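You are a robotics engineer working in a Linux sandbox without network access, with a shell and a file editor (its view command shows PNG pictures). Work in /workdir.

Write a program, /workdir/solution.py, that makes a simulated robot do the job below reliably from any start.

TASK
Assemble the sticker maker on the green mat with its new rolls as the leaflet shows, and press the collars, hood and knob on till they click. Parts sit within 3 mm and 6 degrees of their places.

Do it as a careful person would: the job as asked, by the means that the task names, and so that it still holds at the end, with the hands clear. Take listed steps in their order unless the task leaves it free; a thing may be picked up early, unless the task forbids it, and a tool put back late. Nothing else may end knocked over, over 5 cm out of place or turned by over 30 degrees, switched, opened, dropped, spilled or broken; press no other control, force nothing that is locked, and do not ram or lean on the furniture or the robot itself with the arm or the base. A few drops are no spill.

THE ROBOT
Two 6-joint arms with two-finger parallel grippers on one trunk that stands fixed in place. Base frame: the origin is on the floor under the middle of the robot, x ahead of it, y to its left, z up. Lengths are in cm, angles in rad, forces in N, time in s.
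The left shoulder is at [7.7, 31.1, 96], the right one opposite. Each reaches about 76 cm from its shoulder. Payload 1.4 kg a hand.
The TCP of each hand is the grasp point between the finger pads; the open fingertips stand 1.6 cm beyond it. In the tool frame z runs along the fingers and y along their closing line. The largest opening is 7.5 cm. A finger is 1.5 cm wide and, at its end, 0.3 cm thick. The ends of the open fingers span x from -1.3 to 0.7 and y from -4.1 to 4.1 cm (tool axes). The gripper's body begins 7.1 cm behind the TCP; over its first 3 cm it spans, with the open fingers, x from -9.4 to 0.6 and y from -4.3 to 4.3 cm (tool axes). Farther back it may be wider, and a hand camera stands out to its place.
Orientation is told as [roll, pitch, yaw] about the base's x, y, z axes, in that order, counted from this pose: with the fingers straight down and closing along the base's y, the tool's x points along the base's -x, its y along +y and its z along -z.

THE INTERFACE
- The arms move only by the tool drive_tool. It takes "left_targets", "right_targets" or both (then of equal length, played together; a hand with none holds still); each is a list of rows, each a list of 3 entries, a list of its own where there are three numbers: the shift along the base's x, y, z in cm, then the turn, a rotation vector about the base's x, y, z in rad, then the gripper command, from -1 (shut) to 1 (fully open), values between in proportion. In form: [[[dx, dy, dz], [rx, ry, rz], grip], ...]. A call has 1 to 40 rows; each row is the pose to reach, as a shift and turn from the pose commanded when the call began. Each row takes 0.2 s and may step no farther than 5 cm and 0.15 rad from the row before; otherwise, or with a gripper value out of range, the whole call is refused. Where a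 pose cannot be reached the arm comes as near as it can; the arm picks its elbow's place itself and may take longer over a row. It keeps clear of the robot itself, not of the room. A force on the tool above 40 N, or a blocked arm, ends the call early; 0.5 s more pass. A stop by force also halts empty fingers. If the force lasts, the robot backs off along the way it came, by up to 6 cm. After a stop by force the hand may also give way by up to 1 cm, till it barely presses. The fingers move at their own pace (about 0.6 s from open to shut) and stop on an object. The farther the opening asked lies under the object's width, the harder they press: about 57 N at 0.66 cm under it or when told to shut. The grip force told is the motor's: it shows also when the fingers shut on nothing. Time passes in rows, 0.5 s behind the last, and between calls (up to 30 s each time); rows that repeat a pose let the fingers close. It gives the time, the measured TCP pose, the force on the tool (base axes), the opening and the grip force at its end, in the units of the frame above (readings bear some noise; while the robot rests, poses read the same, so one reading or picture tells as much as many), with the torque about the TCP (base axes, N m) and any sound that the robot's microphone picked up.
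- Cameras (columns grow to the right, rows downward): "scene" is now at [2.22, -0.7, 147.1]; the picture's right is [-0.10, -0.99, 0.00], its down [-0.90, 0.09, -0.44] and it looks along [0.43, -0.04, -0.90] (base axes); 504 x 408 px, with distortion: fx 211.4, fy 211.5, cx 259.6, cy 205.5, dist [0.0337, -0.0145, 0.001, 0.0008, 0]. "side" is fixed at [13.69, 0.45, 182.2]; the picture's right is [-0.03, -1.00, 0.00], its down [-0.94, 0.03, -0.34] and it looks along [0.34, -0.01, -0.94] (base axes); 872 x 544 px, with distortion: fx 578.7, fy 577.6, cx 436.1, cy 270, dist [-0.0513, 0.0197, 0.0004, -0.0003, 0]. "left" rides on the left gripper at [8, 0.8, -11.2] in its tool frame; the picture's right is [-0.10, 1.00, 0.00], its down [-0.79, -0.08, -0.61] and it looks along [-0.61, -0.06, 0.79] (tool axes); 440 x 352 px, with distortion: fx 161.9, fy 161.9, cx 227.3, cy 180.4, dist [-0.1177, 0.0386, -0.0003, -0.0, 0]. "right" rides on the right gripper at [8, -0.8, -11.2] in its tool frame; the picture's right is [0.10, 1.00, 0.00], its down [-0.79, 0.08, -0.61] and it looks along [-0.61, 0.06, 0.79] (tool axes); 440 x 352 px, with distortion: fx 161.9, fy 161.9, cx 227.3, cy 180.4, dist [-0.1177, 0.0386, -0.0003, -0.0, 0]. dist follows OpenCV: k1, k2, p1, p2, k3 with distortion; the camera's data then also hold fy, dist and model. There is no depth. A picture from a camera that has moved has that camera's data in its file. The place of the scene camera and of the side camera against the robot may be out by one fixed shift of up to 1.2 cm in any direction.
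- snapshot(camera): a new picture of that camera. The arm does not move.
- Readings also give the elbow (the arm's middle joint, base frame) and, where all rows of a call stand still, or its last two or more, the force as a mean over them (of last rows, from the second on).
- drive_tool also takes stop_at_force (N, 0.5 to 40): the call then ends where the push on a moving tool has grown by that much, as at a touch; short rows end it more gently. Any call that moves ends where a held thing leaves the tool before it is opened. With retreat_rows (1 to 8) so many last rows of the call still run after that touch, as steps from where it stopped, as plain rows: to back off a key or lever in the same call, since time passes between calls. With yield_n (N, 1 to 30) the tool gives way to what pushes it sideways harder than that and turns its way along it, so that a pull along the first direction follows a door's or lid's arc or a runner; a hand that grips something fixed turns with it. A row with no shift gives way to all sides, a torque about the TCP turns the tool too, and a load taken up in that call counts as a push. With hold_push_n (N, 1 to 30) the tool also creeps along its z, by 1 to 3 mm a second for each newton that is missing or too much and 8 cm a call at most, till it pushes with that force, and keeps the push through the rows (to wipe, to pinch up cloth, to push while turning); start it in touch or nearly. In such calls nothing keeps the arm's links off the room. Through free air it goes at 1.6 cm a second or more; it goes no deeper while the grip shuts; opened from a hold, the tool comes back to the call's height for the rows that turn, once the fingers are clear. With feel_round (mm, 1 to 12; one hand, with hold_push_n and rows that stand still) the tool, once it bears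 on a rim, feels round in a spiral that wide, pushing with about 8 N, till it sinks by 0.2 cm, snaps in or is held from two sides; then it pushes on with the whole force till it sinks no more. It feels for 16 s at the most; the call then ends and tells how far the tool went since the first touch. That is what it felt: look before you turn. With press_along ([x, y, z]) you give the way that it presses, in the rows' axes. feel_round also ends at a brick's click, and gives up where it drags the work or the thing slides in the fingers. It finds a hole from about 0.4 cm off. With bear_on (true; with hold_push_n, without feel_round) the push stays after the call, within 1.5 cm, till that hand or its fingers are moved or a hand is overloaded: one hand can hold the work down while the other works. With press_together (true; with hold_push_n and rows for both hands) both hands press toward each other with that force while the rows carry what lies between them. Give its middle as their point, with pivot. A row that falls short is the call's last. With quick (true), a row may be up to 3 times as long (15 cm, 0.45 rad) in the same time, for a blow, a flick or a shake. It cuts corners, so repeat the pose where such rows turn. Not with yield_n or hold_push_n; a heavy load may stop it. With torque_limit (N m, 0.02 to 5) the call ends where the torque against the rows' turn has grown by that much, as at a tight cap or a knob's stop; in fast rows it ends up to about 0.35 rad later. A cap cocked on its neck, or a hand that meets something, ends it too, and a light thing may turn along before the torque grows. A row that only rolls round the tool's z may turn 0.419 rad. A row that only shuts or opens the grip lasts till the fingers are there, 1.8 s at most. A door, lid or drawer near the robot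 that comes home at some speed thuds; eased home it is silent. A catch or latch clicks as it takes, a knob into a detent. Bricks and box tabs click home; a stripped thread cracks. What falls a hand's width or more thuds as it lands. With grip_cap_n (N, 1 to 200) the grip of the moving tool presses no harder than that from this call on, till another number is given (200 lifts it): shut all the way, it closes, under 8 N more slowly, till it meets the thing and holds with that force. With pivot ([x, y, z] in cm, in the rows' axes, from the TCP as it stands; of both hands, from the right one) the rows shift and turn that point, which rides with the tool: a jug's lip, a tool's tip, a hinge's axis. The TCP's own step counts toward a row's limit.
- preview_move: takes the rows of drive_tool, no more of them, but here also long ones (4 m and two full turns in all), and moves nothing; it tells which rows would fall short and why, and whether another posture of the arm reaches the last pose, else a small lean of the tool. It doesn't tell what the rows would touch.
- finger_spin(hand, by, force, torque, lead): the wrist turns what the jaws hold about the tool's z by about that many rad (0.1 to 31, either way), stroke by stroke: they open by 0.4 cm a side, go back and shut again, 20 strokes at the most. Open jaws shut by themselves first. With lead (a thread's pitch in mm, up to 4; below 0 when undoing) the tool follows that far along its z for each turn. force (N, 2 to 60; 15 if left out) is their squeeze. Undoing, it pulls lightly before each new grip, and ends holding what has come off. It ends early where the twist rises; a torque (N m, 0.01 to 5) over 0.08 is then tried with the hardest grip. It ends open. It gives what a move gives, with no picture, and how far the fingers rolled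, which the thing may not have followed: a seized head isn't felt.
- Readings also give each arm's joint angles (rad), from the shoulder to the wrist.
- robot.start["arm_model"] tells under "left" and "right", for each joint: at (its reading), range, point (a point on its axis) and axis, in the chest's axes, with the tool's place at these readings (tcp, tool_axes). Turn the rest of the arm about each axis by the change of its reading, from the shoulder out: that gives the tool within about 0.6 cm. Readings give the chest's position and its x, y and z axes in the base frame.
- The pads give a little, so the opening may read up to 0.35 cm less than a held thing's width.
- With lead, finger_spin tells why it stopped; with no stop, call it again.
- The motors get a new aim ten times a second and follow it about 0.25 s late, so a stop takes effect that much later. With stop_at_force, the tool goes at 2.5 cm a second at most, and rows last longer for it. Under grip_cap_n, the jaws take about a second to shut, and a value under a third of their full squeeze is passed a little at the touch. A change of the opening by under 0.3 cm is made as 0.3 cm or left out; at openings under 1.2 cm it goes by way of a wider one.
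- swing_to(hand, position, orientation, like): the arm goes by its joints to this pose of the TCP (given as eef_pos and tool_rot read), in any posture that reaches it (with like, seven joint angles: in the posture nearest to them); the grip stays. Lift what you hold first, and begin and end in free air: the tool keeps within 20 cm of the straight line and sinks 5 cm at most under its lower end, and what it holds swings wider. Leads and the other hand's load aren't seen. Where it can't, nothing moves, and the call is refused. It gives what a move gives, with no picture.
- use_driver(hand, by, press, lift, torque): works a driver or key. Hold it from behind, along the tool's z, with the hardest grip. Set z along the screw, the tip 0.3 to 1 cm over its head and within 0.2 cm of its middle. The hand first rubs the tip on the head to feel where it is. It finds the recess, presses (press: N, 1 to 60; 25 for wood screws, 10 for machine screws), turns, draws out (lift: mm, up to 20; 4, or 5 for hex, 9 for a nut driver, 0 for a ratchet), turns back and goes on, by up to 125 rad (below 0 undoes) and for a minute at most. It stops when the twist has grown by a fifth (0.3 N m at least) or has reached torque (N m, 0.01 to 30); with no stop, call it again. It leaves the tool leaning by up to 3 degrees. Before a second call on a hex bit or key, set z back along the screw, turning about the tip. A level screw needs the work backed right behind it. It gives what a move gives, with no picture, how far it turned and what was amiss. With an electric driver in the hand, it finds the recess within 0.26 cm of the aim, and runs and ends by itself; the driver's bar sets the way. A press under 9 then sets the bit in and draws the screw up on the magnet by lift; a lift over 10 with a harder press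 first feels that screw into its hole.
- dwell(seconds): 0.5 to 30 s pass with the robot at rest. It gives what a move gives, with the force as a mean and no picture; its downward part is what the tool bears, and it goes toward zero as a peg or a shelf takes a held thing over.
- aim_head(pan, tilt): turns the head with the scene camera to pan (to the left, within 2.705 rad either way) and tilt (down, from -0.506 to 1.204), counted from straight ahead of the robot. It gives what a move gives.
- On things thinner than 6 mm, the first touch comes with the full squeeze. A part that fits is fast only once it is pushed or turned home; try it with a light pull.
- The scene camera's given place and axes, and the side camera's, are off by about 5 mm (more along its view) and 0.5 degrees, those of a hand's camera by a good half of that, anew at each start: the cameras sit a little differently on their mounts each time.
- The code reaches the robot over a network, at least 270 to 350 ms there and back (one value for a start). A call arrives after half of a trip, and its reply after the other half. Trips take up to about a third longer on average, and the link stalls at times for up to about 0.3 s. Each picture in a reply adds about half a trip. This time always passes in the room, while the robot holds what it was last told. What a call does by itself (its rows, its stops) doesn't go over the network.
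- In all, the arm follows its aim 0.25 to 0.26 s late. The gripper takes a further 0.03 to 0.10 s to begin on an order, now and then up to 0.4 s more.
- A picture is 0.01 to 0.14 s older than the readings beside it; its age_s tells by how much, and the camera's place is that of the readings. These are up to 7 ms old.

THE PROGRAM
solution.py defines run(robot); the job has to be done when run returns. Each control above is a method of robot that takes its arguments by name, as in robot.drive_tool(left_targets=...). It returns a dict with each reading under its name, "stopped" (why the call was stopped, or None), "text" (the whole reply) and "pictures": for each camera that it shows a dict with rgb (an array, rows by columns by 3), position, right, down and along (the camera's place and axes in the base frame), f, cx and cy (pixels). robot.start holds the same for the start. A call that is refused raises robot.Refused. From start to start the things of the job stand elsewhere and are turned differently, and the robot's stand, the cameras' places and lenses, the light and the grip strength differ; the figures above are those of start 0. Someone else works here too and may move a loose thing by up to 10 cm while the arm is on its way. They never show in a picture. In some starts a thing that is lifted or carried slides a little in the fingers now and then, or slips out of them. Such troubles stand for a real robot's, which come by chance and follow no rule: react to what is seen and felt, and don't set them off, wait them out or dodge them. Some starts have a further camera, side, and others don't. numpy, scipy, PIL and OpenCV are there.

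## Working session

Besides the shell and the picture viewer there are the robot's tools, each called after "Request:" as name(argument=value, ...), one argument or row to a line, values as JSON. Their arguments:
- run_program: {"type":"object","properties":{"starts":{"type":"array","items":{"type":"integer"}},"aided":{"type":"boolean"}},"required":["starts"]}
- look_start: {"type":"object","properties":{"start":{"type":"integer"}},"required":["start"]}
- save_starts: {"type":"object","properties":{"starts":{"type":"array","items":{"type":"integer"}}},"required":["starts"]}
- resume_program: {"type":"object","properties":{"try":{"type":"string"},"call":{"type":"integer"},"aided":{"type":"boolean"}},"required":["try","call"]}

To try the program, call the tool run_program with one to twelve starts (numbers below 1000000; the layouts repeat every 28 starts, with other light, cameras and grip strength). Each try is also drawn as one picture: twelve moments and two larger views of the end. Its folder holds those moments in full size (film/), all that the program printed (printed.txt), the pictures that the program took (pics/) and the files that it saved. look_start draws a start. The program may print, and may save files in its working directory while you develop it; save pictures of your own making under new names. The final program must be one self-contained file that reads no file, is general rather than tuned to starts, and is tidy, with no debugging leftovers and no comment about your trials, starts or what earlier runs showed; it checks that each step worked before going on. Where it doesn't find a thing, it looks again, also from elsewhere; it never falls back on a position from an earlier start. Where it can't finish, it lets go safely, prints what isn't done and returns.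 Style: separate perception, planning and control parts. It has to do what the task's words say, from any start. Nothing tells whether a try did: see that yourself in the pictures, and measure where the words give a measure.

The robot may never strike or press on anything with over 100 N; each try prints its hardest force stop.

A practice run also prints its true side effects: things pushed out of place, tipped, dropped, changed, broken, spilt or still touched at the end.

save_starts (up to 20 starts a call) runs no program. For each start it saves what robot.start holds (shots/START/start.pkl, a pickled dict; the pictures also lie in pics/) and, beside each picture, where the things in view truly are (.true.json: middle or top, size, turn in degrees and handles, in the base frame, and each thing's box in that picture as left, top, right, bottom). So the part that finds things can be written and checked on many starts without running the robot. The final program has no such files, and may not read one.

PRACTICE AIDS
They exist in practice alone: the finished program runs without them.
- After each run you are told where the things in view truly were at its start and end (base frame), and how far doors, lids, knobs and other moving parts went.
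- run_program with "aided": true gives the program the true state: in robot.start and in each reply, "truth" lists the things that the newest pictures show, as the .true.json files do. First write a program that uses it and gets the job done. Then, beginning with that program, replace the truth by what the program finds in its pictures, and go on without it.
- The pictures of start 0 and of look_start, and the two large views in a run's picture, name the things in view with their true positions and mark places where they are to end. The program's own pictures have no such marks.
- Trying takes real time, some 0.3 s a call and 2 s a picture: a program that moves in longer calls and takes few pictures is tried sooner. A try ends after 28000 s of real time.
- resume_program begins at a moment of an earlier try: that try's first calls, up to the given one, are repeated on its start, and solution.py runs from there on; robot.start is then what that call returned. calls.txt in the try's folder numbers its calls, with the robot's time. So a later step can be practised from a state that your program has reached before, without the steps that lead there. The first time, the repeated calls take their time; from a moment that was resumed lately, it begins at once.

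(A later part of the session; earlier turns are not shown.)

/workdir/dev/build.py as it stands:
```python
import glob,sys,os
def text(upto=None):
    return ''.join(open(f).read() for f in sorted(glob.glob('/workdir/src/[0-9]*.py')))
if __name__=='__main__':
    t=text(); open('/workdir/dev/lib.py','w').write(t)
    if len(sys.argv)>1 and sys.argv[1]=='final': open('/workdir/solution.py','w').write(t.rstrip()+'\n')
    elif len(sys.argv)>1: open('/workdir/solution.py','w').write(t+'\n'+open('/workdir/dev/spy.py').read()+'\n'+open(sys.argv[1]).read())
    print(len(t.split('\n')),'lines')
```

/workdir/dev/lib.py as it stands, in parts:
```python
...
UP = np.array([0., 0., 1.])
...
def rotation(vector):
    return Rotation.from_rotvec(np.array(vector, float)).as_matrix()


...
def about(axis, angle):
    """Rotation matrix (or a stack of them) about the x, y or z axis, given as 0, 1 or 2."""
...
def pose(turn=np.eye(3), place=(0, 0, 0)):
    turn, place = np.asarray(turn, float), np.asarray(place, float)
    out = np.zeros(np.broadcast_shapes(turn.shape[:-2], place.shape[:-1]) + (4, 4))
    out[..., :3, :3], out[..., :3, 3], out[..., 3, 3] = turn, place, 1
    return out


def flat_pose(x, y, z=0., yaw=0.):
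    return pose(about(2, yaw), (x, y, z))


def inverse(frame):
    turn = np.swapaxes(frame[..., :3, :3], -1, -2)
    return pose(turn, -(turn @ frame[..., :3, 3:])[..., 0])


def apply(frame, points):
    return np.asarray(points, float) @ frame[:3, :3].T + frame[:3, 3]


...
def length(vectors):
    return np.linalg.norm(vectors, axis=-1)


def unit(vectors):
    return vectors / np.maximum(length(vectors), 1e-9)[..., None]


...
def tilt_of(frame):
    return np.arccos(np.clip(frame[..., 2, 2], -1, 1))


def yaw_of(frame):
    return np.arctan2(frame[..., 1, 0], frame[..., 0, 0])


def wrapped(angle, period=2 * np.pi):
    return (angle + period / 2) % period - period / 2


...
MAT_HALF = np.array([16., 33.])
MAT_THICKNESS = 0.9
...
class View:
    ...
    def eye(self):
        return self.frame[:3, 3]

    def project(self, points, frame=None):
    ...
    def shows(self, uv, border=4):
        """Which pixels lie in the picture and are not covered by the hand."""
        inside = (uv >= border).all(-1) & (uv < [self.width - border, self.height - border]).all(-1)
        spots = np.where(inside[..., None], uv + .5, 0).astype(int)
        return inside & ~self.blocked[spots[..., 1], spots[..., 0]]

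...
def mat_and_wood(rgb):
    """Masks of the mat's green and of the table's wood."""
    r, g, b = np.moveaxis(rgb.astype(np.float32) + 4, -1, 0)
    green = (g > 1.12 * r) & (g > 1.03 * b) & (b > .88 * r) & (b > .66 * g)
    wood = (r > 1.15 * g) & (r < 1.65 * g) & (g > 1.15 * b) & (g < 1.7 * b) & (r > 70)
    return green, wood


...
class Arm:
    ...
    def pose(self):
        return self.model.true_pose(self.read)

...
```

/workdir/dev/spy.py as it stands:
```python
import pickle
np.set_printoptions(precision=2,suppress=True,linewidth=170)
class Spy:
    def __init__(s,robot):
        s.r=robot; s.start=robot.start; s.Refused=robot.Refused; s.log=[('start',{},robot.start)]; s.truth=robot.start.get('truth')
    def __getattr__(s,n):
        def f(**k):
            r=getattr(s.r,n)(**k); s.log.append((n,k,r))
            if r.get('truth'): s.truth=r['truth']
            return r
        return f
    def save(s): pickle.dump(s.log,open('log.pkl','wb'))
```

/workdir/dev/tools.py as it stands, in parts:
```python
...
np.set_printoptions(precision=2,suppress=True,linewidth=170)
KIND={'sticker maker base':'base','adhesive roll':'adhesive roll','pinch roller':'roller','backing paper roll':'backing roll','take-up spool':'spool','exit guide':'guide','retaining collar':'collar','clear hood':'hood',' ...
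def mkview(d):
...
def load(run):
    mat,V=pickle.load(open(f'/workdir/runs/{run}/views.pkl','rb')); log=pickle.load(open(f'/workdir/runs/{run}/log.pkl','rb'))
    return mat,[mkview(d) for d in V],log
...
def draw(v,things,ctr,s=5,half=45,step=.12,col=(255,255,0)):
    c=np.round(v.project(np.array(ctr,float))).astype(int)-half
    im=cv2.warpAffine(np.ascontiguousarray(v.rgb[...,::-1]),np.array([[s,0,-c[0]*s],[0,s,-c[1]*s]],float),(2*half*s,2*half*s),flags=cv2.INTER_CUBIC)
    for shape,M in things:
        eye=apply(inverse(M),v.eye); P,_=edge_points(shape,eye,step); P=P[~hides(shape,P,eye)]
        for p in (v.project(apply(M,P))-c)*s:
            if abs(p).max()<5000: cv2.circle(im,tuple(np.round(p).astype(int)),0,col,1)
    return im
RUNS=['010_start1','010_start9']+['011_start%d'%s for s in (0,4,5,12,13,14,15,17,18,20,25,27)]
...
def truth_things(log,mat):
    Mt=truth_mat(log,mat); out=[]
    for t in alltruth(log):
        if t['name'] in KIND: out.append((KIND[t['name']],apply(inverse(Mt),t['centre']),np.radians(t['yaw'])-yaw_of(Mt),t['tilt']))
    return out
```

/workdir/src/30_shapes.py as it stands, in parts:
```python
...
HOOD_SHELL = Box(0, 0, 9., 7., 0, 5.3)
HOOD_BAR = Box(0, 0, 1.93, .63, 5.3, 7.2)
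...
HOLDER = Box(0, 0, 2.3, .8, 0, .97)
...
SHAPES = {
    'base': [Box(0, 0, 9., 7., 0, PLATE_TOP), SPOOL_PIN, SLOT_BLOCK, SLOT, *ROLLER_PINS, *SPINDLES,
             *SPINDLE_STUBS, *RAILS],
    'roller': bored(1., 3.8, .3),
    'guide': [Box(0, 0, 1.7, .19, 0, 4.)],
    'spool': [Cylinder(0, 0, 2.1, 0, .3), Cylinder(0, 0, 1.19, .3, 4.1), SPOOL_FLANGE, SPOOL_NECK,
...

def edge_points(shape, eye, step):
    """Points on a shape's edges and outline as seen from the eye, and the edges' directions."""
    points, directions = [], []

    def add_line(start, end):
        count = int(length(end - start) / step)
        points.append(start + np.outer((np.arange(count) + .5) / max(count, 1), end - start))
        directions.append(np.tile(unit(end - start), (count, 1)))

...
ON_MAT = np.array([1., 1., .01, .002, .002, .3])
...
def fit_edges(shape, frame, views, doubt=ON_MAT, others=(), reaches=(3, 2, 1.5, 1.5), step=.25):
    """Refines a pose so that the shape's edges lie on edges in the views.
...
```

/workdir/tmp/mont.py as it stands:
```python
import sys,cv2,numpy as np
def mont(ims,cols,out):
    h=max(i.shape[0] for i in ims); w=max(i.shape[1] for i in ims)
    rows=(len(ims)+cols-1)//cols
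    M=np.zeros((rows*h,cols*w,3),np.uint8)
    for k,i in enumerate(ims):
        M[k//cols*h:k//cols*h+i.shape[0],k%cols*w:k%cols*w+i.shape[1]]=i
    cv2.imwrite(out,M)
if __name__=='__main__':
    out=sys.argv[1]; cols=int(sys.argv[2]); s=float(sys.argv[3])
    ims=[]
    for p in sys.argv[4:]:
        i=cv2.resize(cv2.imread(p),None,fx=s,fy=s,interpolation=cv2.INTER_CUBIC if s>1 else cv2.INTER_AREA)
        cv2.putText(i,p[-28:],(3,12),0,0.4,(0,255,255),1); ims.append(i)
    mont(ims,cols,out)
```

View /workdir/tmp/a.png

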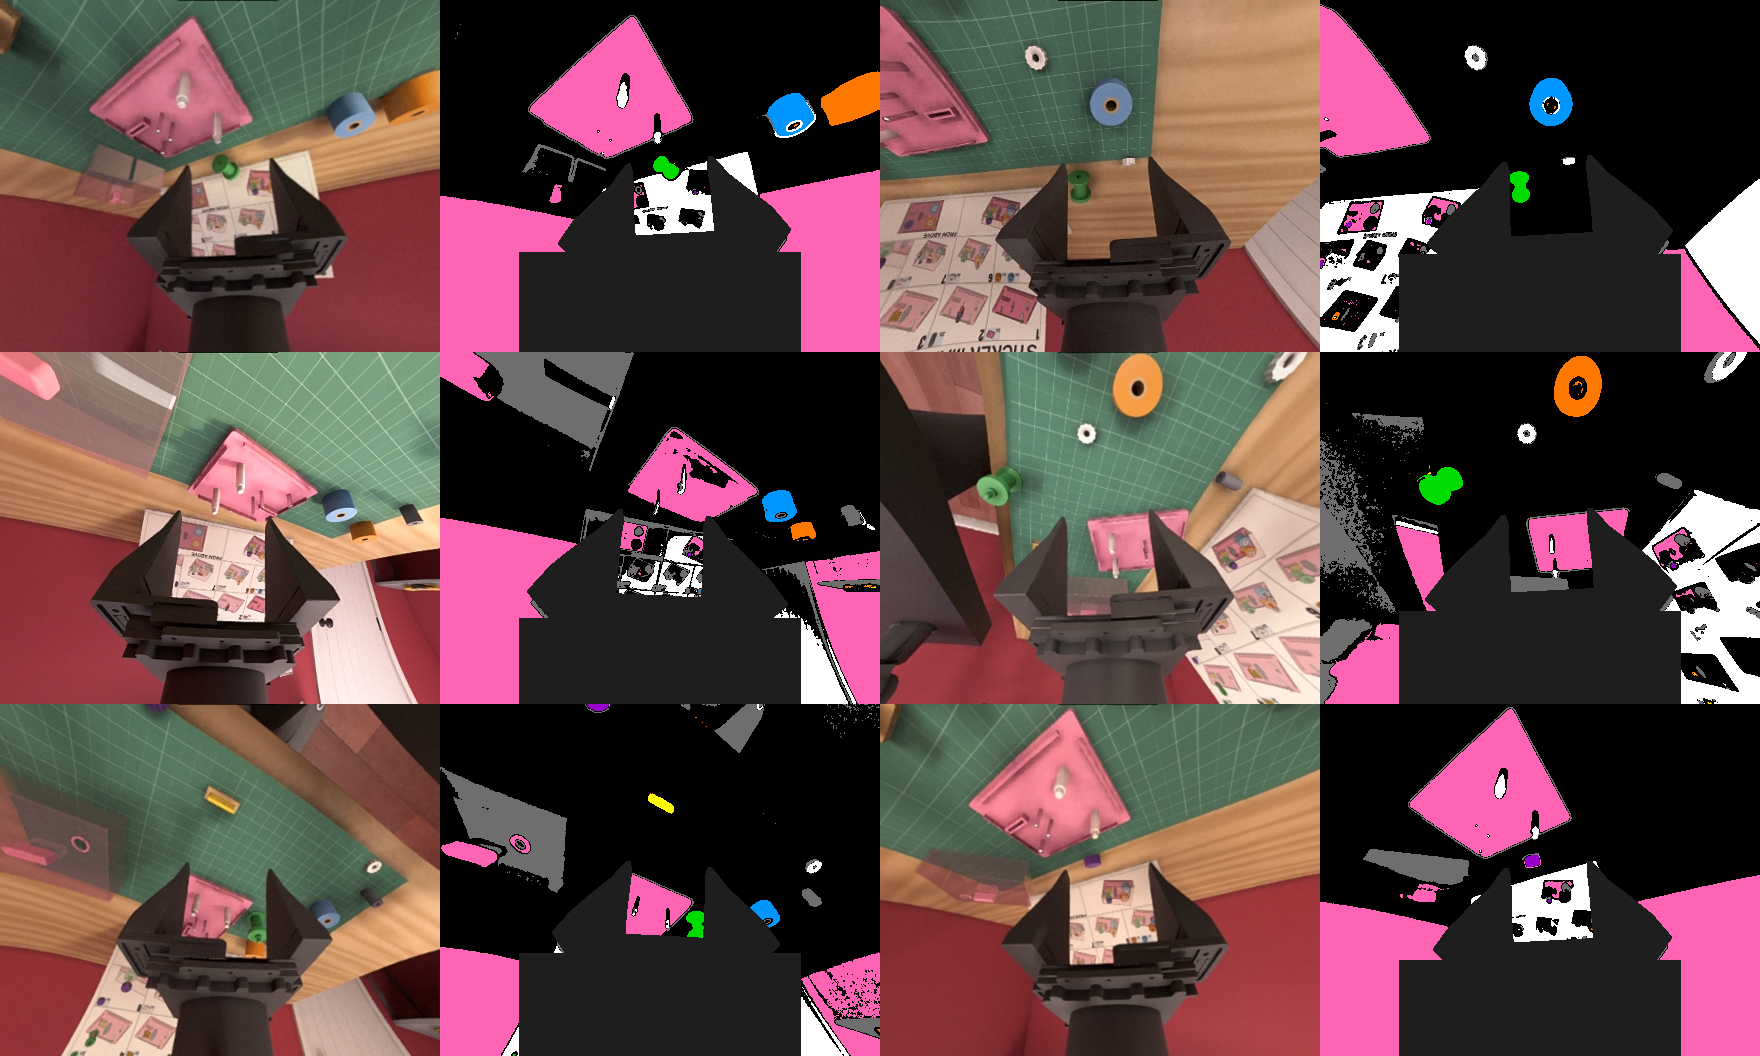

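```bash
cd /workdir; cat > src/40_finding.py <<'E'


# =============================================================================================
# Perception: finding the parts
# =============================================================================================

# Colours as hue range (degrees) and least saturation, once the mat has given the white balance.
HUES = {'pink': (0, 30, .3), 'purple': (38, 70, .35), 'blue': (110, 165, .17),
        'green': (215, 245, .5), 'yellow': (265, 290, .6), 'orange': (291, 315, .6)}
LABELS = {name: k + 1 for k, name in enumerate([*HUES, 'white', 'grey'])}
GREY_AGAINST_MAT = np.array([.33, .17])
PAINT = {'base': [('pink', SHAPES['base'][:1])],
         'hood': [('pink', [HOOD_BAR]), ('grey', [HOOD_SHELL])],
         'adhesive roll': [('orange', SHAPES['adhesive roll'])],
         'backing roll': [('blue', SHAPES['backing roll'])],
         'spool': [('green', SHAPES['spool'])],
         'knob': [('purple', SHAPES['knob'])],
         'guide': [('yellow', [SHAPES['guide'][0]._replace(low=HOLDER.high)])],
         'collar': [('white', SHAPES['collar'])],
         'roller': [('grey', SHAPES['roller'])]}
# Heights over the ground at which a part's colour is looked for, and the blob's radius there.
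SLICES = {'base': ([1.], 7.), 'hood': ([6.3], 1.2), 'adhesive roll': ([2.], 2.5),
          'backing roll': ([2.], 2.5), 'spool': ([2.1], 1.6), 'knob': ([1.], 1.6),
          'guide': ([2.6, .2], 1.), 'collar': ([.6], 1.2), 'roller': ([1.], 1.1)}
ROUND = ('roller', 'spool', 'adhesive roll', 'backing roll', 'collar', 'knob')
SAME_BOTH_WAYS_UP = ('roller', 'adhesive roll', 'backing roll', 'collar', 'guide')
SEARCH_HALF = np.array([23., 50.])


class Part:
    """One of the kit's parts and where it is believed to be."""

    def __init__(self, kind):
        self.kind, self.shape = kind, SHAPES[kind]
        self.frame = None
        self.seat = None

    @property
    def middle(self):
        return apply(self.frame, middle_of(self.kind))


def middle_of(kind):
    return UP * max(solid.high for solid in SHAPES[kind]) / 2


def colour_labels(view, mat_colour):
    light = np.log(cv2.GaussianBlur(view.rgb, (0, 0), .6) + np.float32(10)) - np.log(mat_colour + 10)
    red, blue = np.moveaxis(light[..., [0, 2]] - light[..., 1:2] - GREY_AGAINST_MAT, -1, 0)
    hue, saturation = np.degrees(np.arctan2(blue, red)) % 360, np.hypot(red, blue)
    labels = np.zeros(hue.shape, np.uint8)
    labels[(saturation < .17) & (light.mean(2) > .45)] = LABELS['white']
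    labels[(saturation < .17) & (light.mean(2) < .35)] = LABELS['grey']
    for name, (low, high, least) in HUES.items():
        labels[(hue > low) & (hue < high) & (saturation > least)] = LABELS[name]
    return labels


def silhouette(view, things):
    """Mask of the pixels that the things, given as (shape, pose), may cover."""
    mask = np.zeros(view.blocked.shape, np.uint8)
    for shape, frame in things:
        for solid in shape:
            points = apply(frame, volume_points([solid], 2., -.25))
            local = apply(inverse(view.frame), points)
            points = points[local[:, 2] > .45 * length(local)]
            if len(points) > 2:
                cv2.fillConvexPoly(mask, cv2.convexHull(np.round(view.project(points)).astype(np.int32)), 1)
    return mask > 0


def colour_votes(sights, colour, points):
    """How much the points are seen in the colour, and how much they are seen at all.

    A sight is a view with a mask of the pixels that tell nothing.
    """
    hits, seen = np.zeros((2,) + points.shape[:-1])
    for view, unknown in sights:
        offset, uv = points - view.eye, view.project(points)
        far = length(offset)
        shown = view.shows(uv, 1) & (offset @ view.frame[:3, 2] > .45 * far) & (offset[..., 2] < -.2 * far)
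        columns, rows = np.moveaxis(np.where(shown[..., None], uv + .5, 0).astype(int), -1, 0)
        weight = (shown & ~unknown[rows, columns]) * np.minimum((25 / far) ** 2, 1)
        seen += weight
        hits += weight * (view.labels[rows, columns] == LABELS[colour])
    return hits, seen


def colour_match(kind, frames, sights):
    """The share of the part that is seen in its colour, for a stack of poses."""
    shares = []
    for colour, solids in PAINT[kind]:
        size = max(2 * max(solid[2:-2]) for solid in solids)
        local = volume_points(solids, max(1., size / 6), .15)
        hits, seen = colour_votes(sights, colour, local @ np.swapaxes(frames[:, :3, :3], 1, 2) + frames[:, None, :3, 3])
        shares.append(hits.sum(1) / (seen.sum(1) + .05 * len(local)))
    return np.mean(shares, 0)


def ground_height(points, things):
    """Height of the table, the mat or a large flat part under each point."""
    height = np.where((abs(points[..., :2]) <= MAT_HALF).all(-1), 0, -MAT_THICKNESS)
    for shape, frame in things:
        slab = shape[0]
        if isinstance(slab, Box) and slab.half_y > 5:
            local = (points[..., :2] - frame[:2, 3]) @ frame[:2, :2]
            height = np.where((abs(local) <= slab[2:4]).all(-1), frame[2, 3] + slab.high, height)
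    return height


def rested(kind, turns, spots, things):
    """Poses in which the part, turned so and with its middle over the spots, touches the ground."""
    local = volume_points(SHAPES[kind][:3], 3. if kind in ('base', 'hood') else .6) - middle_of(kind)
    points = local @ np.swapaxes(turns, 1, 2) + np.c_[spots, np.zeros(len(spots))][:, None]
    height = (ground_height(points, things) - points[..., 2]).max(1)
    return pose(turns, np.c_[spots, height] - turns @ middle_of(kind))


def resting_turns(kind, spot):
    """The ways in which a part may rest at a spot; the first is upright."""
    half_turn = about(2, np.radians(np.arange(0, 180, 15)))
    if kind in ('base', 'hood'):
        return half_turn
    lying = half_turn @ about(0, np.pi / 2)
    if kind == 'guide':
        return np.r_[half_turn, lying, about(2, np.pi) @ lying]
    turns = [np.eye(3)[None], lying] + [about(2, np.pi) @ lying] * (kind == 'spool')
    for axis in (0, 1):
        if abs(abs(spot[axis]) - MAT_HALF[axis]) < 3.5:
            outward = np.eye(3)[axis] * np.sign(spot[axis])
            turns.append(rotation(np.outer(np.radians([10, 18, 26, 36, 46]), np.cross(UP, outward))))
    return np.concatenate(turns)


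def likely_spots(kind, sights, things, count):
    """Places where the views agree on a blob of the part's colour and size."""
    cell, (heights, radius) = .4, SLICES[kind]
    grid = np.stack(np.meshgrid(*(np.arange(-half, half, cell) for half in SEARCH_HALF), [0.], indexing='ij'), -1)[:, :, 0]
    ground, score = ground_height(grid, things), 0
    for height in heights:
        hits, seen = colour_votes(sights, PAINT[kind][0][0], grid + UP * (ground + height)[..., None])
        share = hits / (seen + .1)
        inner, outer = (cv2.GaussianBlur(share, (0, 0), k * radius / cell) for k in (.5, 1.5))
        score = np.maximum(score, inner - outer)
    reach = 2 * int(1.2 * radius / cell) + 1
    peaks = (score == cv2.dilate(score, np.ones((reach, reach), np.uint8))) & (score > max(.06, .35 * score.max()))
    return grid[peaks][np.argsort(-score[peaks])[:count], :2]


def closest_sights(sights, point, count=6):
    def nearness(sight):
        view, unknown = sight
        uv = view.project(point)
        shown = view.shows(uv) and not unknown[int(uv[1]), int(uv[0])]
        return (.1 + shown) * max(unit(point - view.eye) @ view.frame[:3, 2] - .45, 0) ** .3 / length(point - view.eye)
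    return sorted(sights, key=nearness, reverse=True)[:count]


def colour_poses(kind, spot, sights, things):
    """The few resting poses near a spot that fill the part's colour best."""
    turns = resting_turns(kind, spot)
    spots = np.tile(spot, (len(turns), 1))
    moves = np.mgrid[-1:2, -1:2, -1:2].reshape(3, -1).T[np.argsort(np.arange(27) != 13)]
    for step, keep in ((.8, 10), (.6, 6), (.4, 4), (.25, 3), (.15, 3), (.1, 3)):
        tried_turns = (about(2, moves[:, 2] * step * .15) @ turns[:, None]).reshape(-1, 3, 3)
        tried_spots = (spots[:, None] + moves[:, :2] * step).reshape(-1, 2)
        frames = rested(kind, tried_turns, tried_spots, things)
        match = colour_match(kind, frames, sights).reshape(len(turns), -1)
        worth = match.max(1)
        worth[0] += kind in ROUND
        kept = np.argsort(-worth)[:keep]
        best = kept * len(moves) + match.argmax(1)[kept]
        turns, spots = tried_turns[best], tried_spots[best]
    return frames[best]


def refined(kind, frame, views, things, reaches=(3, 2, 1.5, 1.5)):
    """Fits a resting part to the edges, keeping an upright one flat on its ground."""
    opaque = [thing for thing in things if thing[0] is not SHAPES['hood']]
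    doubt = ON_MAT if tilt_of(frame) < .03 else np.array([.5, .5, .15, .15, .15, .3])
    return fit_edges(SHAPES[kind], frame, views, doubt, opaque, reaches, .5 if kind in ('base', 'hood') else .25)


def find_part(kind, views, things):
    """The pose in which the views show a part of this kind beside the known things, or None."""
    sights = [(view, silhouette(view, things)) for view in views]
    best = 0., None
    for spot in likely_spots(kind, sights, things, 4):
        near = closest_sights(sights, np.r_[spot, 1.])
        frames = colour_poses(kind, spot, near, things)
        if kind in ('base', 'hood'):
            frames = np.r_[frames[:2], frames[:2] @ flat_pose(0, 0, yaw=np.pi)]
        for frame in frames:
            fit = refined(kind, frame, [view for view, _ in near], things, (5, 4, 3, 2, 1.5, 1.5))
            match = colour_match(kind, fit.frame[None], near)[0]
            score = fit.support * (.5 + match) * min(fit.count / 15, 1) + .04 * (tilt_of(fit.frame) < .03)
            if score > best[0]:
                best = score, fit.frame, fit.support, match
    return best
E
python - <<'E'
p='/workdir/src/30_shapes.py'; s=open(p).read()
s=s.replace('''def edge_points(''','''def volume_points(shape, step, inset=0.):
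    """Points all through a shape and on its faces, which lie by the inset within the true ones."""
    clouds = []
    for solid in shape:
        half = np.array([solid[2], solid[-3], (solid.high - solid.low) / 2])
        if half[2] == 0:
            continue
        half = np.maximum(half - inset, .02)
        axes = [np.linspace(-1, 1, max(int(np.ceil(2 * h / step)) + 1, 3 if k < 2 else 2)) for k, h in enumerate(half)]
        cloud = np.stack(np.meshgrid(*axes), -1).reshape(-1, 3)
        if isinstance(solid, Cylinder):
            cloud[:, :2] = unit(cloud[:, :2]) * abs(cloud[:, :2]).max(1)[:, None]
        clouds.append(cloud * half + [solid.x, solid.y, (solid.low + solid.high) / 2])
    return np.vstack(clouds) if clouds else np.zeros((0, 3))


def edge_points(''',1)
open(p,'w').write(s)
E
cd dev; python build.py; cat > t15.py <<'E'
from tools import *
def prep(V):
    for v in V:
        green=mat_and_wood(cv2.medianBlur(v.rgb,3))[0]&~v.blocked
        v.labels=colour_labels(v,np.median(v.rgb[green],0))
    return [v for v in V if v.on_grid]
def one(run):
    mat,V,log=load(run); V=prep(V); T=truth_things(log,mat); things=[]; out=run+'\n'; t0=time.time(); res=[]
    for k in ['base','hood','adhesive roll','backing roll','spool','knob','guide','collar','collar','roller','roller']:
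        r=find_part(k,V,things)
        if r[1] is None: out+='   %s none\n'%k; continue
        M=r[1]; things.append((SHAPES[k],M)); c=apply(M,middle_of(k)); res.append((k,M))
        t=min([t for t in T if t[0]==k],key=lambda t:length(t[1]-c)); dy=np.degrees(wrapped(yaw_of(M)-t[2],np.pi if k=='guide' else 2*np.pi)) if k in('base','hood','guide') else 0
        bad=length(c-t[1])>.35 or abs(dy)>2.5 or abs(np.degrees(tilt_of(M))-t[3])>4 or r[0]<.6
        if bad: out+='   %-14s sc %.2f sup %.2f col %.2f err %s dyaw %.1f tilt %.0f/%d at %s\n'%(k,r[0],r[2],r[3],c-t[1],dy,np.degrees(tilt_of(M)),t[3],c)
    pickle.dump(res,open(f'/workdir/runs/{run}/found.pkl','wb'))
    return out+'   %.0f s'%(time.time()-t0)
if __name__=='__main__':
    from multiprocessing import Pool
    cv2.setNumThreads(1)
    for o in Pool(2).imap(one,[r for r in RUNS if len(sys.argv)<2 or r.split('start')[1] in sys.argv[1:]]): print(o,flush=True)
E
OMP_NUM_THREADS=1 python t15.py
```

```text
991 lines
010_start1
   base           sc 0.47 sup 0.39 col 0.60 err [ 0.01 -2.4  -0.04] dyaw -180.0 tilt 0/0 at [ 3.51 -2.4   2.86]
   14 s
010_start9
   12 s
011_start0
   base           sc 0.45 sup 0.32 col 0.79 err [ 2.34 -0.7  -0.03] dyaw 179.6 tilt 0/0 at [ 9.54 -2.8   2.87]
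   12 s
011_start4
   adhesive roll  sc 0.49 sup 0.34 col 0.82 err [-0.19 -0.01  0.3 ] dyaw 0.0 tilt 0/16 at [17.21 29.59  1.9 ]
   12 s
011_start5
   base           sc 0.46 sup 0.34 col 0.73 err [ 2.13  1.14 -0.03] dyaw 180.0 tilt 0/0 at [11.56  2.78  2.87]
   roller         sc 0.90 sup 0.72 col 0.76 err [-0.18  0.34 -0.28] dyaw 0.0 tilt 99/90 at [ 9.04 35.48 -0.18]
   13 s
011_start12
   14 s
011_start13
   13 s
011_start14
   13 s
011_start15
   collar         sc 0.50 sup 0.38 col 0.81 err [-0.25 -0.02  0.37] dyaw 0.0 tilt 57/31 at [-16.94  10.89   0.47]
   13 s
011_start17
   hood           sc 0.56 sup 0.39 col 0.83 err [0.03 0.01 0.  ] dyaw -0.7 tilt 0/0 at [  4.13 -24.49   3.6 ]
   13 s
011_start18
   13 s
011_start20
   13 s
011_start25
   base           sc 0.43 sup 0.31 col 0.76 err [ 0.18  2.39 -0.07] dyaw -179.8 tilt 1/0 at [10.89  2.08  2.83]
   hood           sc 0.55 sup 0.45 col 0.64 err [ 0.09  0.01 -0.02] dyaw -0.1 tilt 1/0 at [  3.02 -24.15   3.58]
   roller         sc 0.32 sup 0.34 col 0.45 err [-0.36 -1.26  1.22] dyaw 0.0 tilt 41/90 at [-19.47  22.51   1.32]
   14 s
011_start27
   12 s
```

```bash
cd /workdir/dev; cat > t16.py <<'E'
from t15 import *
for run in ('010_start1','011_start0','011_start25'):
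    mat,V,log=load(run); V=prep(V); T=truth_things(log,mat); kind='base'
    t=[t for t in T if t[0]==kind][0]; print(t)
    sights=[(v,silhouette(v,[])) for v in V]
    for spot in likely_spots(kind,sights,[],4):
        near=closest_sights(sights,np.r_[spot,1.]); F=colour_poses(kind,spot,near,[]); print(spot,[(f[:2,3],np.degrees(yaw_of(f)).round(1)) for f in F],colour_match(kind,F,near),colour_match(kind,flat_pose(*t[1][:2],0,t[2])[None],near))
        for f in np.r_[F[:2],F[:2]@flat_pose(0,0,yaw=np.pi)]:
            r=refined(kind,f,[v for v,_ in near],[],(5,4,3,2,1.5,1.5)); print('   ',r.frame[:3,3],np.degrees(yaw_of(r.frame)),r.support)
E
python t16.py
```

```text
('base', array([3.5, 0. , 2.9]), np.float64(-1.5707963267948966), 0)
[ 4.2 -2.8] [(array([ 3.55, -2.35]), np.float64(90.0)), (array([ 3.55, -2.5 ]), np.float64(90.0)), (array([ 4.15, -0.85]), np.float64(72.0))] [0.61 0.61 0.59] [0.68]
    [ 3.52 -2.39  0.01] 90.00815752428558 0.39050890112410663
    [ 3.52 -2.41  0.01] 89.9987115130123 0.38997150641438927
    [ 3.52 -2.01  0.01] -89.97224940518643 0.3777542879020023
    [ 3.52 -2.26  0.01] -89.9642063911129 0.3673982096161821
[-23. -50.] [(array([-25.15, -51.15]), np.float64(101.1)), (array([-25.1 , -51.65]), np.float64(112.3)), (array([-24.1 , -50.85]), np.float64(90.0))] [0.65 0.64 0.62] [0.87]
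    [-25.43 -50.88  -0.9 ] 98.82025090102647 0.08931793724338813
    [-25.26 -51.47  -0.9 ] 110.30711993345149 0.0656991387533713
    [-25.36 -51.78  -0.9 ] -80.83929360704785 0.08144589030374447
    [-25.1  -51.43  -0.9 ] -72.63327611407362 0.0758048473456381
[-23. -22.] [(array([-24.3 , -23.55]), np.float64(90.4)), (array([-24.55, -24.2 ]), np.float64(87.9)), (array([-25.05, -21.95]), np.float64(125.1))] [0.34 0.33 0.31] [0.75]
    [-23.89 -23.55  -0.9 ] 90.78008320412361 0.09736755453838575
    [-24.05 -24.19  -0.9 ] 86.20309903080867 0.09555817710423475
    [-23.95 -23.57  -0.9 ] -89.85886379778795 0.09475139276338626
    [-24.01 -24.27  -0.91] -94.12528151025009 0.10103972872741203
('base', array([ 7.2, -2.1,  2.9]), np.float64(-0.2792526803190927), 0)
[10.6 -2.8] [(array([ 9.7, -2.8]), np.float64(163.7)), (array([ 9.55, -2.7 ]), np.float64(-16.3)), (array([ 9.75, -2.85]), np.float64(163.3))] [0.81 0.8  0.8 ] [0.78]
    [ 9.56 -2.81  0.02] 163.56256257441754 0.31732410022872937
    [ 9.94 -2.92  0.  ] -16.468822427755455 0.2875217328016635
    [10.09 -2.96  0.  ] -16.382236266956 0.28387203751398404
    [ 9.54 -2.81  0.02] 163.57671968836272 0.31804769263437366
[-23.  -43.2] [(array([-25.2, -45.5]), np.float64(114.8)), (array([-24.8 , -44.45]), np.float64(91.7)), (array([-25.3 , -45.05]), np.float64(64.3))] [0.65 0.65 0.65] [0.82]
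    [-25.35 -45.25  -0.9 ] 109.12777095402441 0.0816194724957266
    [-25.04 -43.97  -0.9 ] 88.97221985539679 0.14332490104928575
    [-25.39 -45.23  -0.9 ] -71.12821282809347 0.08082335892090915
    [-25.04 -43.97  -0.9 ] -90.97918453034741 0.14099890457609524
[-23.  -23.6] [(array([-25.3, -22.8]), np.float64(107.1)), (array([-25.3, -21.8]), np.float64(67.3)), (array([-24.65, -21.8 ]), np.float64(88.7))] [0.64 0.64 0.63] [0.76]
    [-25.1  -22.48  -0.  ] 107.68723504873202 0.08004655864490669
    [-24.99 -21.58   0.  ] 66.55610388413861 0.07616894792729964
    [-25.16 -22.44  -0.  ] -72.11537251348153 0.07933498367735954
    [-25.17 -21.53  -0.  ] -114.01688648525118 0.0768614324023827
('base', array([10.71, -0.31,  2.9 ]), np.float64(1.4660765716752369), 0)
[12.2  2. ] [(array([11.,  2.]), np.float64(83.1)), (array([11.,  2.]), np.float64(83.2)), (array([12.9,  0.3]), np.float64(174.5))] [0.8  0.8  0.75] [0.8]
    [10.92  2.07 -0.03] 84.14739034440076 0.2726664581735281
    [10.92  2.07 -0.03] 84.14767034320923 0.27220472931596185
    [10.91  2.07 -0.02] -95.80388390778103 0.30584079094427186
    [10.91  2.07 -0.02] -95.82244465924887 0.304959383011467
[-23.  -45.2] [(array([-25.3 , -47.25]), np.float64(102.8)), (array([-25.3, -47.5]), np.float64(101.1)), (array([-25.3 , -46.65]), np.float64(79.3))] [0.76 0.75 0.75] [0.83]
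    [-25.36 -45.98  -0.9 ] 96.23964712395295 0.09901700392362327
    [-25.41 -45.99  -0.9 ] 96.10826825194225 0.09650015173732882
    [-25.36 -45.98  -0.9 ] -83.76290453366677 0.09917530820976554
    [-25.41 -45.99  -0.9 ] -83.93953220759478 0.09676462266162048
[-23.  -24.4] [(array([-24.95, -23.9 ]), np.float64(125.6)), (array([-24.95, -23.65]), np.float64(121.7)), (array([-24.8, -23.8]), np.float64(89.5))] [0.61 0.61 0.6 ] [0.83]
    [-25.05 -23.88   0.  ] 127.16651460524076 0.09776733606575023
    [-24.9  -23.41  -0.  ] 122.02096662290246 0.09932608094892999
    [-24.87 -23.85  -0.  ] -55.28988835572535 0.09612712228126083
    [-24.82 -23.47   0.  ] -57.55782190529249 0.1010026365388091
```

```bash
cd /workdir; python - <<'E'
p='/workdir/src/40_finding.py'; s=open(p).read()
s=s.replace('''HUES = {'pink': (0, 30, .3), 'purple': (38, 70, .35), 'blue': (110, 165, .17),
        'green': (215, 245, .5), 'yellow': (265, 290, .6), 'orange': (291, 315, .6)}''','''HUES = {'mat': (180, 230, .2), 'wood': (280, 330, .2), 'pink': (0, 30, .3), 'purple': (38, 70, .35),
        'blue': (110, 165, .17), 'green': (215, 245, .5), 'yellow': (265, 290, .6), 'orange': (291, 315, .6)}''')
s=s.replace('''        seen += weight
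        hits += weight * (view.labels[rows, columns] == LABELS[colour])''','''        label = view.labels[rows, columns]
        hit, bare = label == LABELS[colour], (label == LABELS['mat']) | (label == LABELS['wood'])
        seen += weight * np.where(hit | bare, 1, .3)
        hits += weight * hit''')
s=s.replace("max(1., size / 6), .15)","max(.8, size / 11), .15)")
s=s.replace("SEARCH_HALF = np.array([23., 50.])","SEARCH_AREA = ((-20.5, 23.), (-50., 50.))")
s=s.replace("np.arange(-half, half, cell) for half in SEARCH_HALF","np.arange(*span, cell) for span in SEARCH_AREA")
open(p,'w').write(s)
E
cd dev; python build.py; OMP_NUM_THREADS=1 python t15.py
```

```text
993 lines
010_start1
   15 s
010_start9
   17 s
011_start0
   13 s
011_start4
   adhesive roll  sc 0.51 sup 0.35 col 0.85 err [-0.19 -0.01  0.3 ] dyaw 0.0 tilt 0/16 at [17.21 29.59  1.9 ]
   14 s
011_start5
   roller         sc 0.97 sup 0.72 col 0.85 err [-0.18  0.34 -0.28] dyaw 0.0 tilt 99/90 at [ 9.04 35.48 -0.18]
   14 s
011_start12
   15 s
011_start13
   14 s
011_start14
   15 s
011_start15
   17 s
011_start17
   hood           sc 0.60 sup 0.39 col 0.93 err [0.03 0.01 0.  ] dyaw -0.7 tilt 0/0 at [  4.13 -24.49   3.6 ]
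   16 s
011_start18
   14 s
011_start20
   15 s
011_start25
   roller         sc 0.83 sup 0.68 col 0.72 err [-0.15 -0.13 -0.12] dyaw 0.0 tilt 95/90 at [-19.27  23.64  -0.02]
   16 s
011_start27
   15 s
```

```bash
cd /workdir/dev; cat > t16.py <<'E'
from t15 import *
ims=[]
for run,kind,i in (('011_start4','adhesive roll',2),('011_start5','roller',9),('011_start5','roller',10),('011_start4','spool',4),('011_start17','spool',4),('011_start25','roller',10)):
    mat,V,log=load(run); V=prep(V); F=pickle.load(open(f'/workdir/runs/{run}/found.pkl','rb')); M=F[i][1]; c=apply(M,middle_of(kind))
    things=[(SHAPES[k],m) for k,m in F[:i]]; sights=[(v,silhouette(v,things)) for v in V]; near=closest_sights(sights,c)
    print(run,kind,c,M[:3,2],[round(length(v.eye-c)) for v,_ in near])
    if i==2:
        for f in colour_poses(kind,c[:2],near,things):
            r=refined(kind,f,[v for v,_ in near],things,(5,4,3,2,1.5,1.5)); print(apply(f,middle_of(kind)),f[:3,2],colour_match(kind,f[None],near),r.frame[:3,2],r.support)
    ims+=[draw(v,[(SHAPES[kind],M)],c,4,32,.3) for v,_ in near]
mont(ims,6,'/workdir/tmp/a.png')
E
python t16.py
```

```text
011_start4 adhesive roll [17.21 29.59  1.9 ] [ 0. -0.  1.] [30, 30, 39, 34, 31, 50]
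[17.46 29.59  1.9 ] [0. 0. 1.] [0.85] [ 0. -0.  1.] 0.3443594945041409
[17.81 29.34  1.58] [-0.01  1.    0.  ] [0.91] [-0.01  1.   -0.01] 0.33793286663053446
[17.61 29.34  1.77] [ 0.01 -1.    0.  ] [0.9] [ 0.02 -1.    0.  ] 0.33622126195631696
011_start5 roller [18.84 18.5  -0.  ] [ 1.   -0.04  0.  ] [32, 31, 33, 43, 34, 41]
011_start5 roller [ 9.04 35.48 -0.18] [ 0.25 -0.95 -0.16] [27, 30, 52, 36, 50, 55]
011_start4 spool [21.06 -0.96  1.14] [ 1.    0.06 -0.  ] [34, 36, 35, 34, 46, 42]
011_start17 spool [21.49 19.47  1.13] [ 0.99 -0.13  0.03] [32, 33, 34, 44, 34, 43]
011_start25 roller [-19.27  23.64  -0.02] [ 0.99  0.09 -0.09] [26, 40, 45, 56, 27, 27]
```

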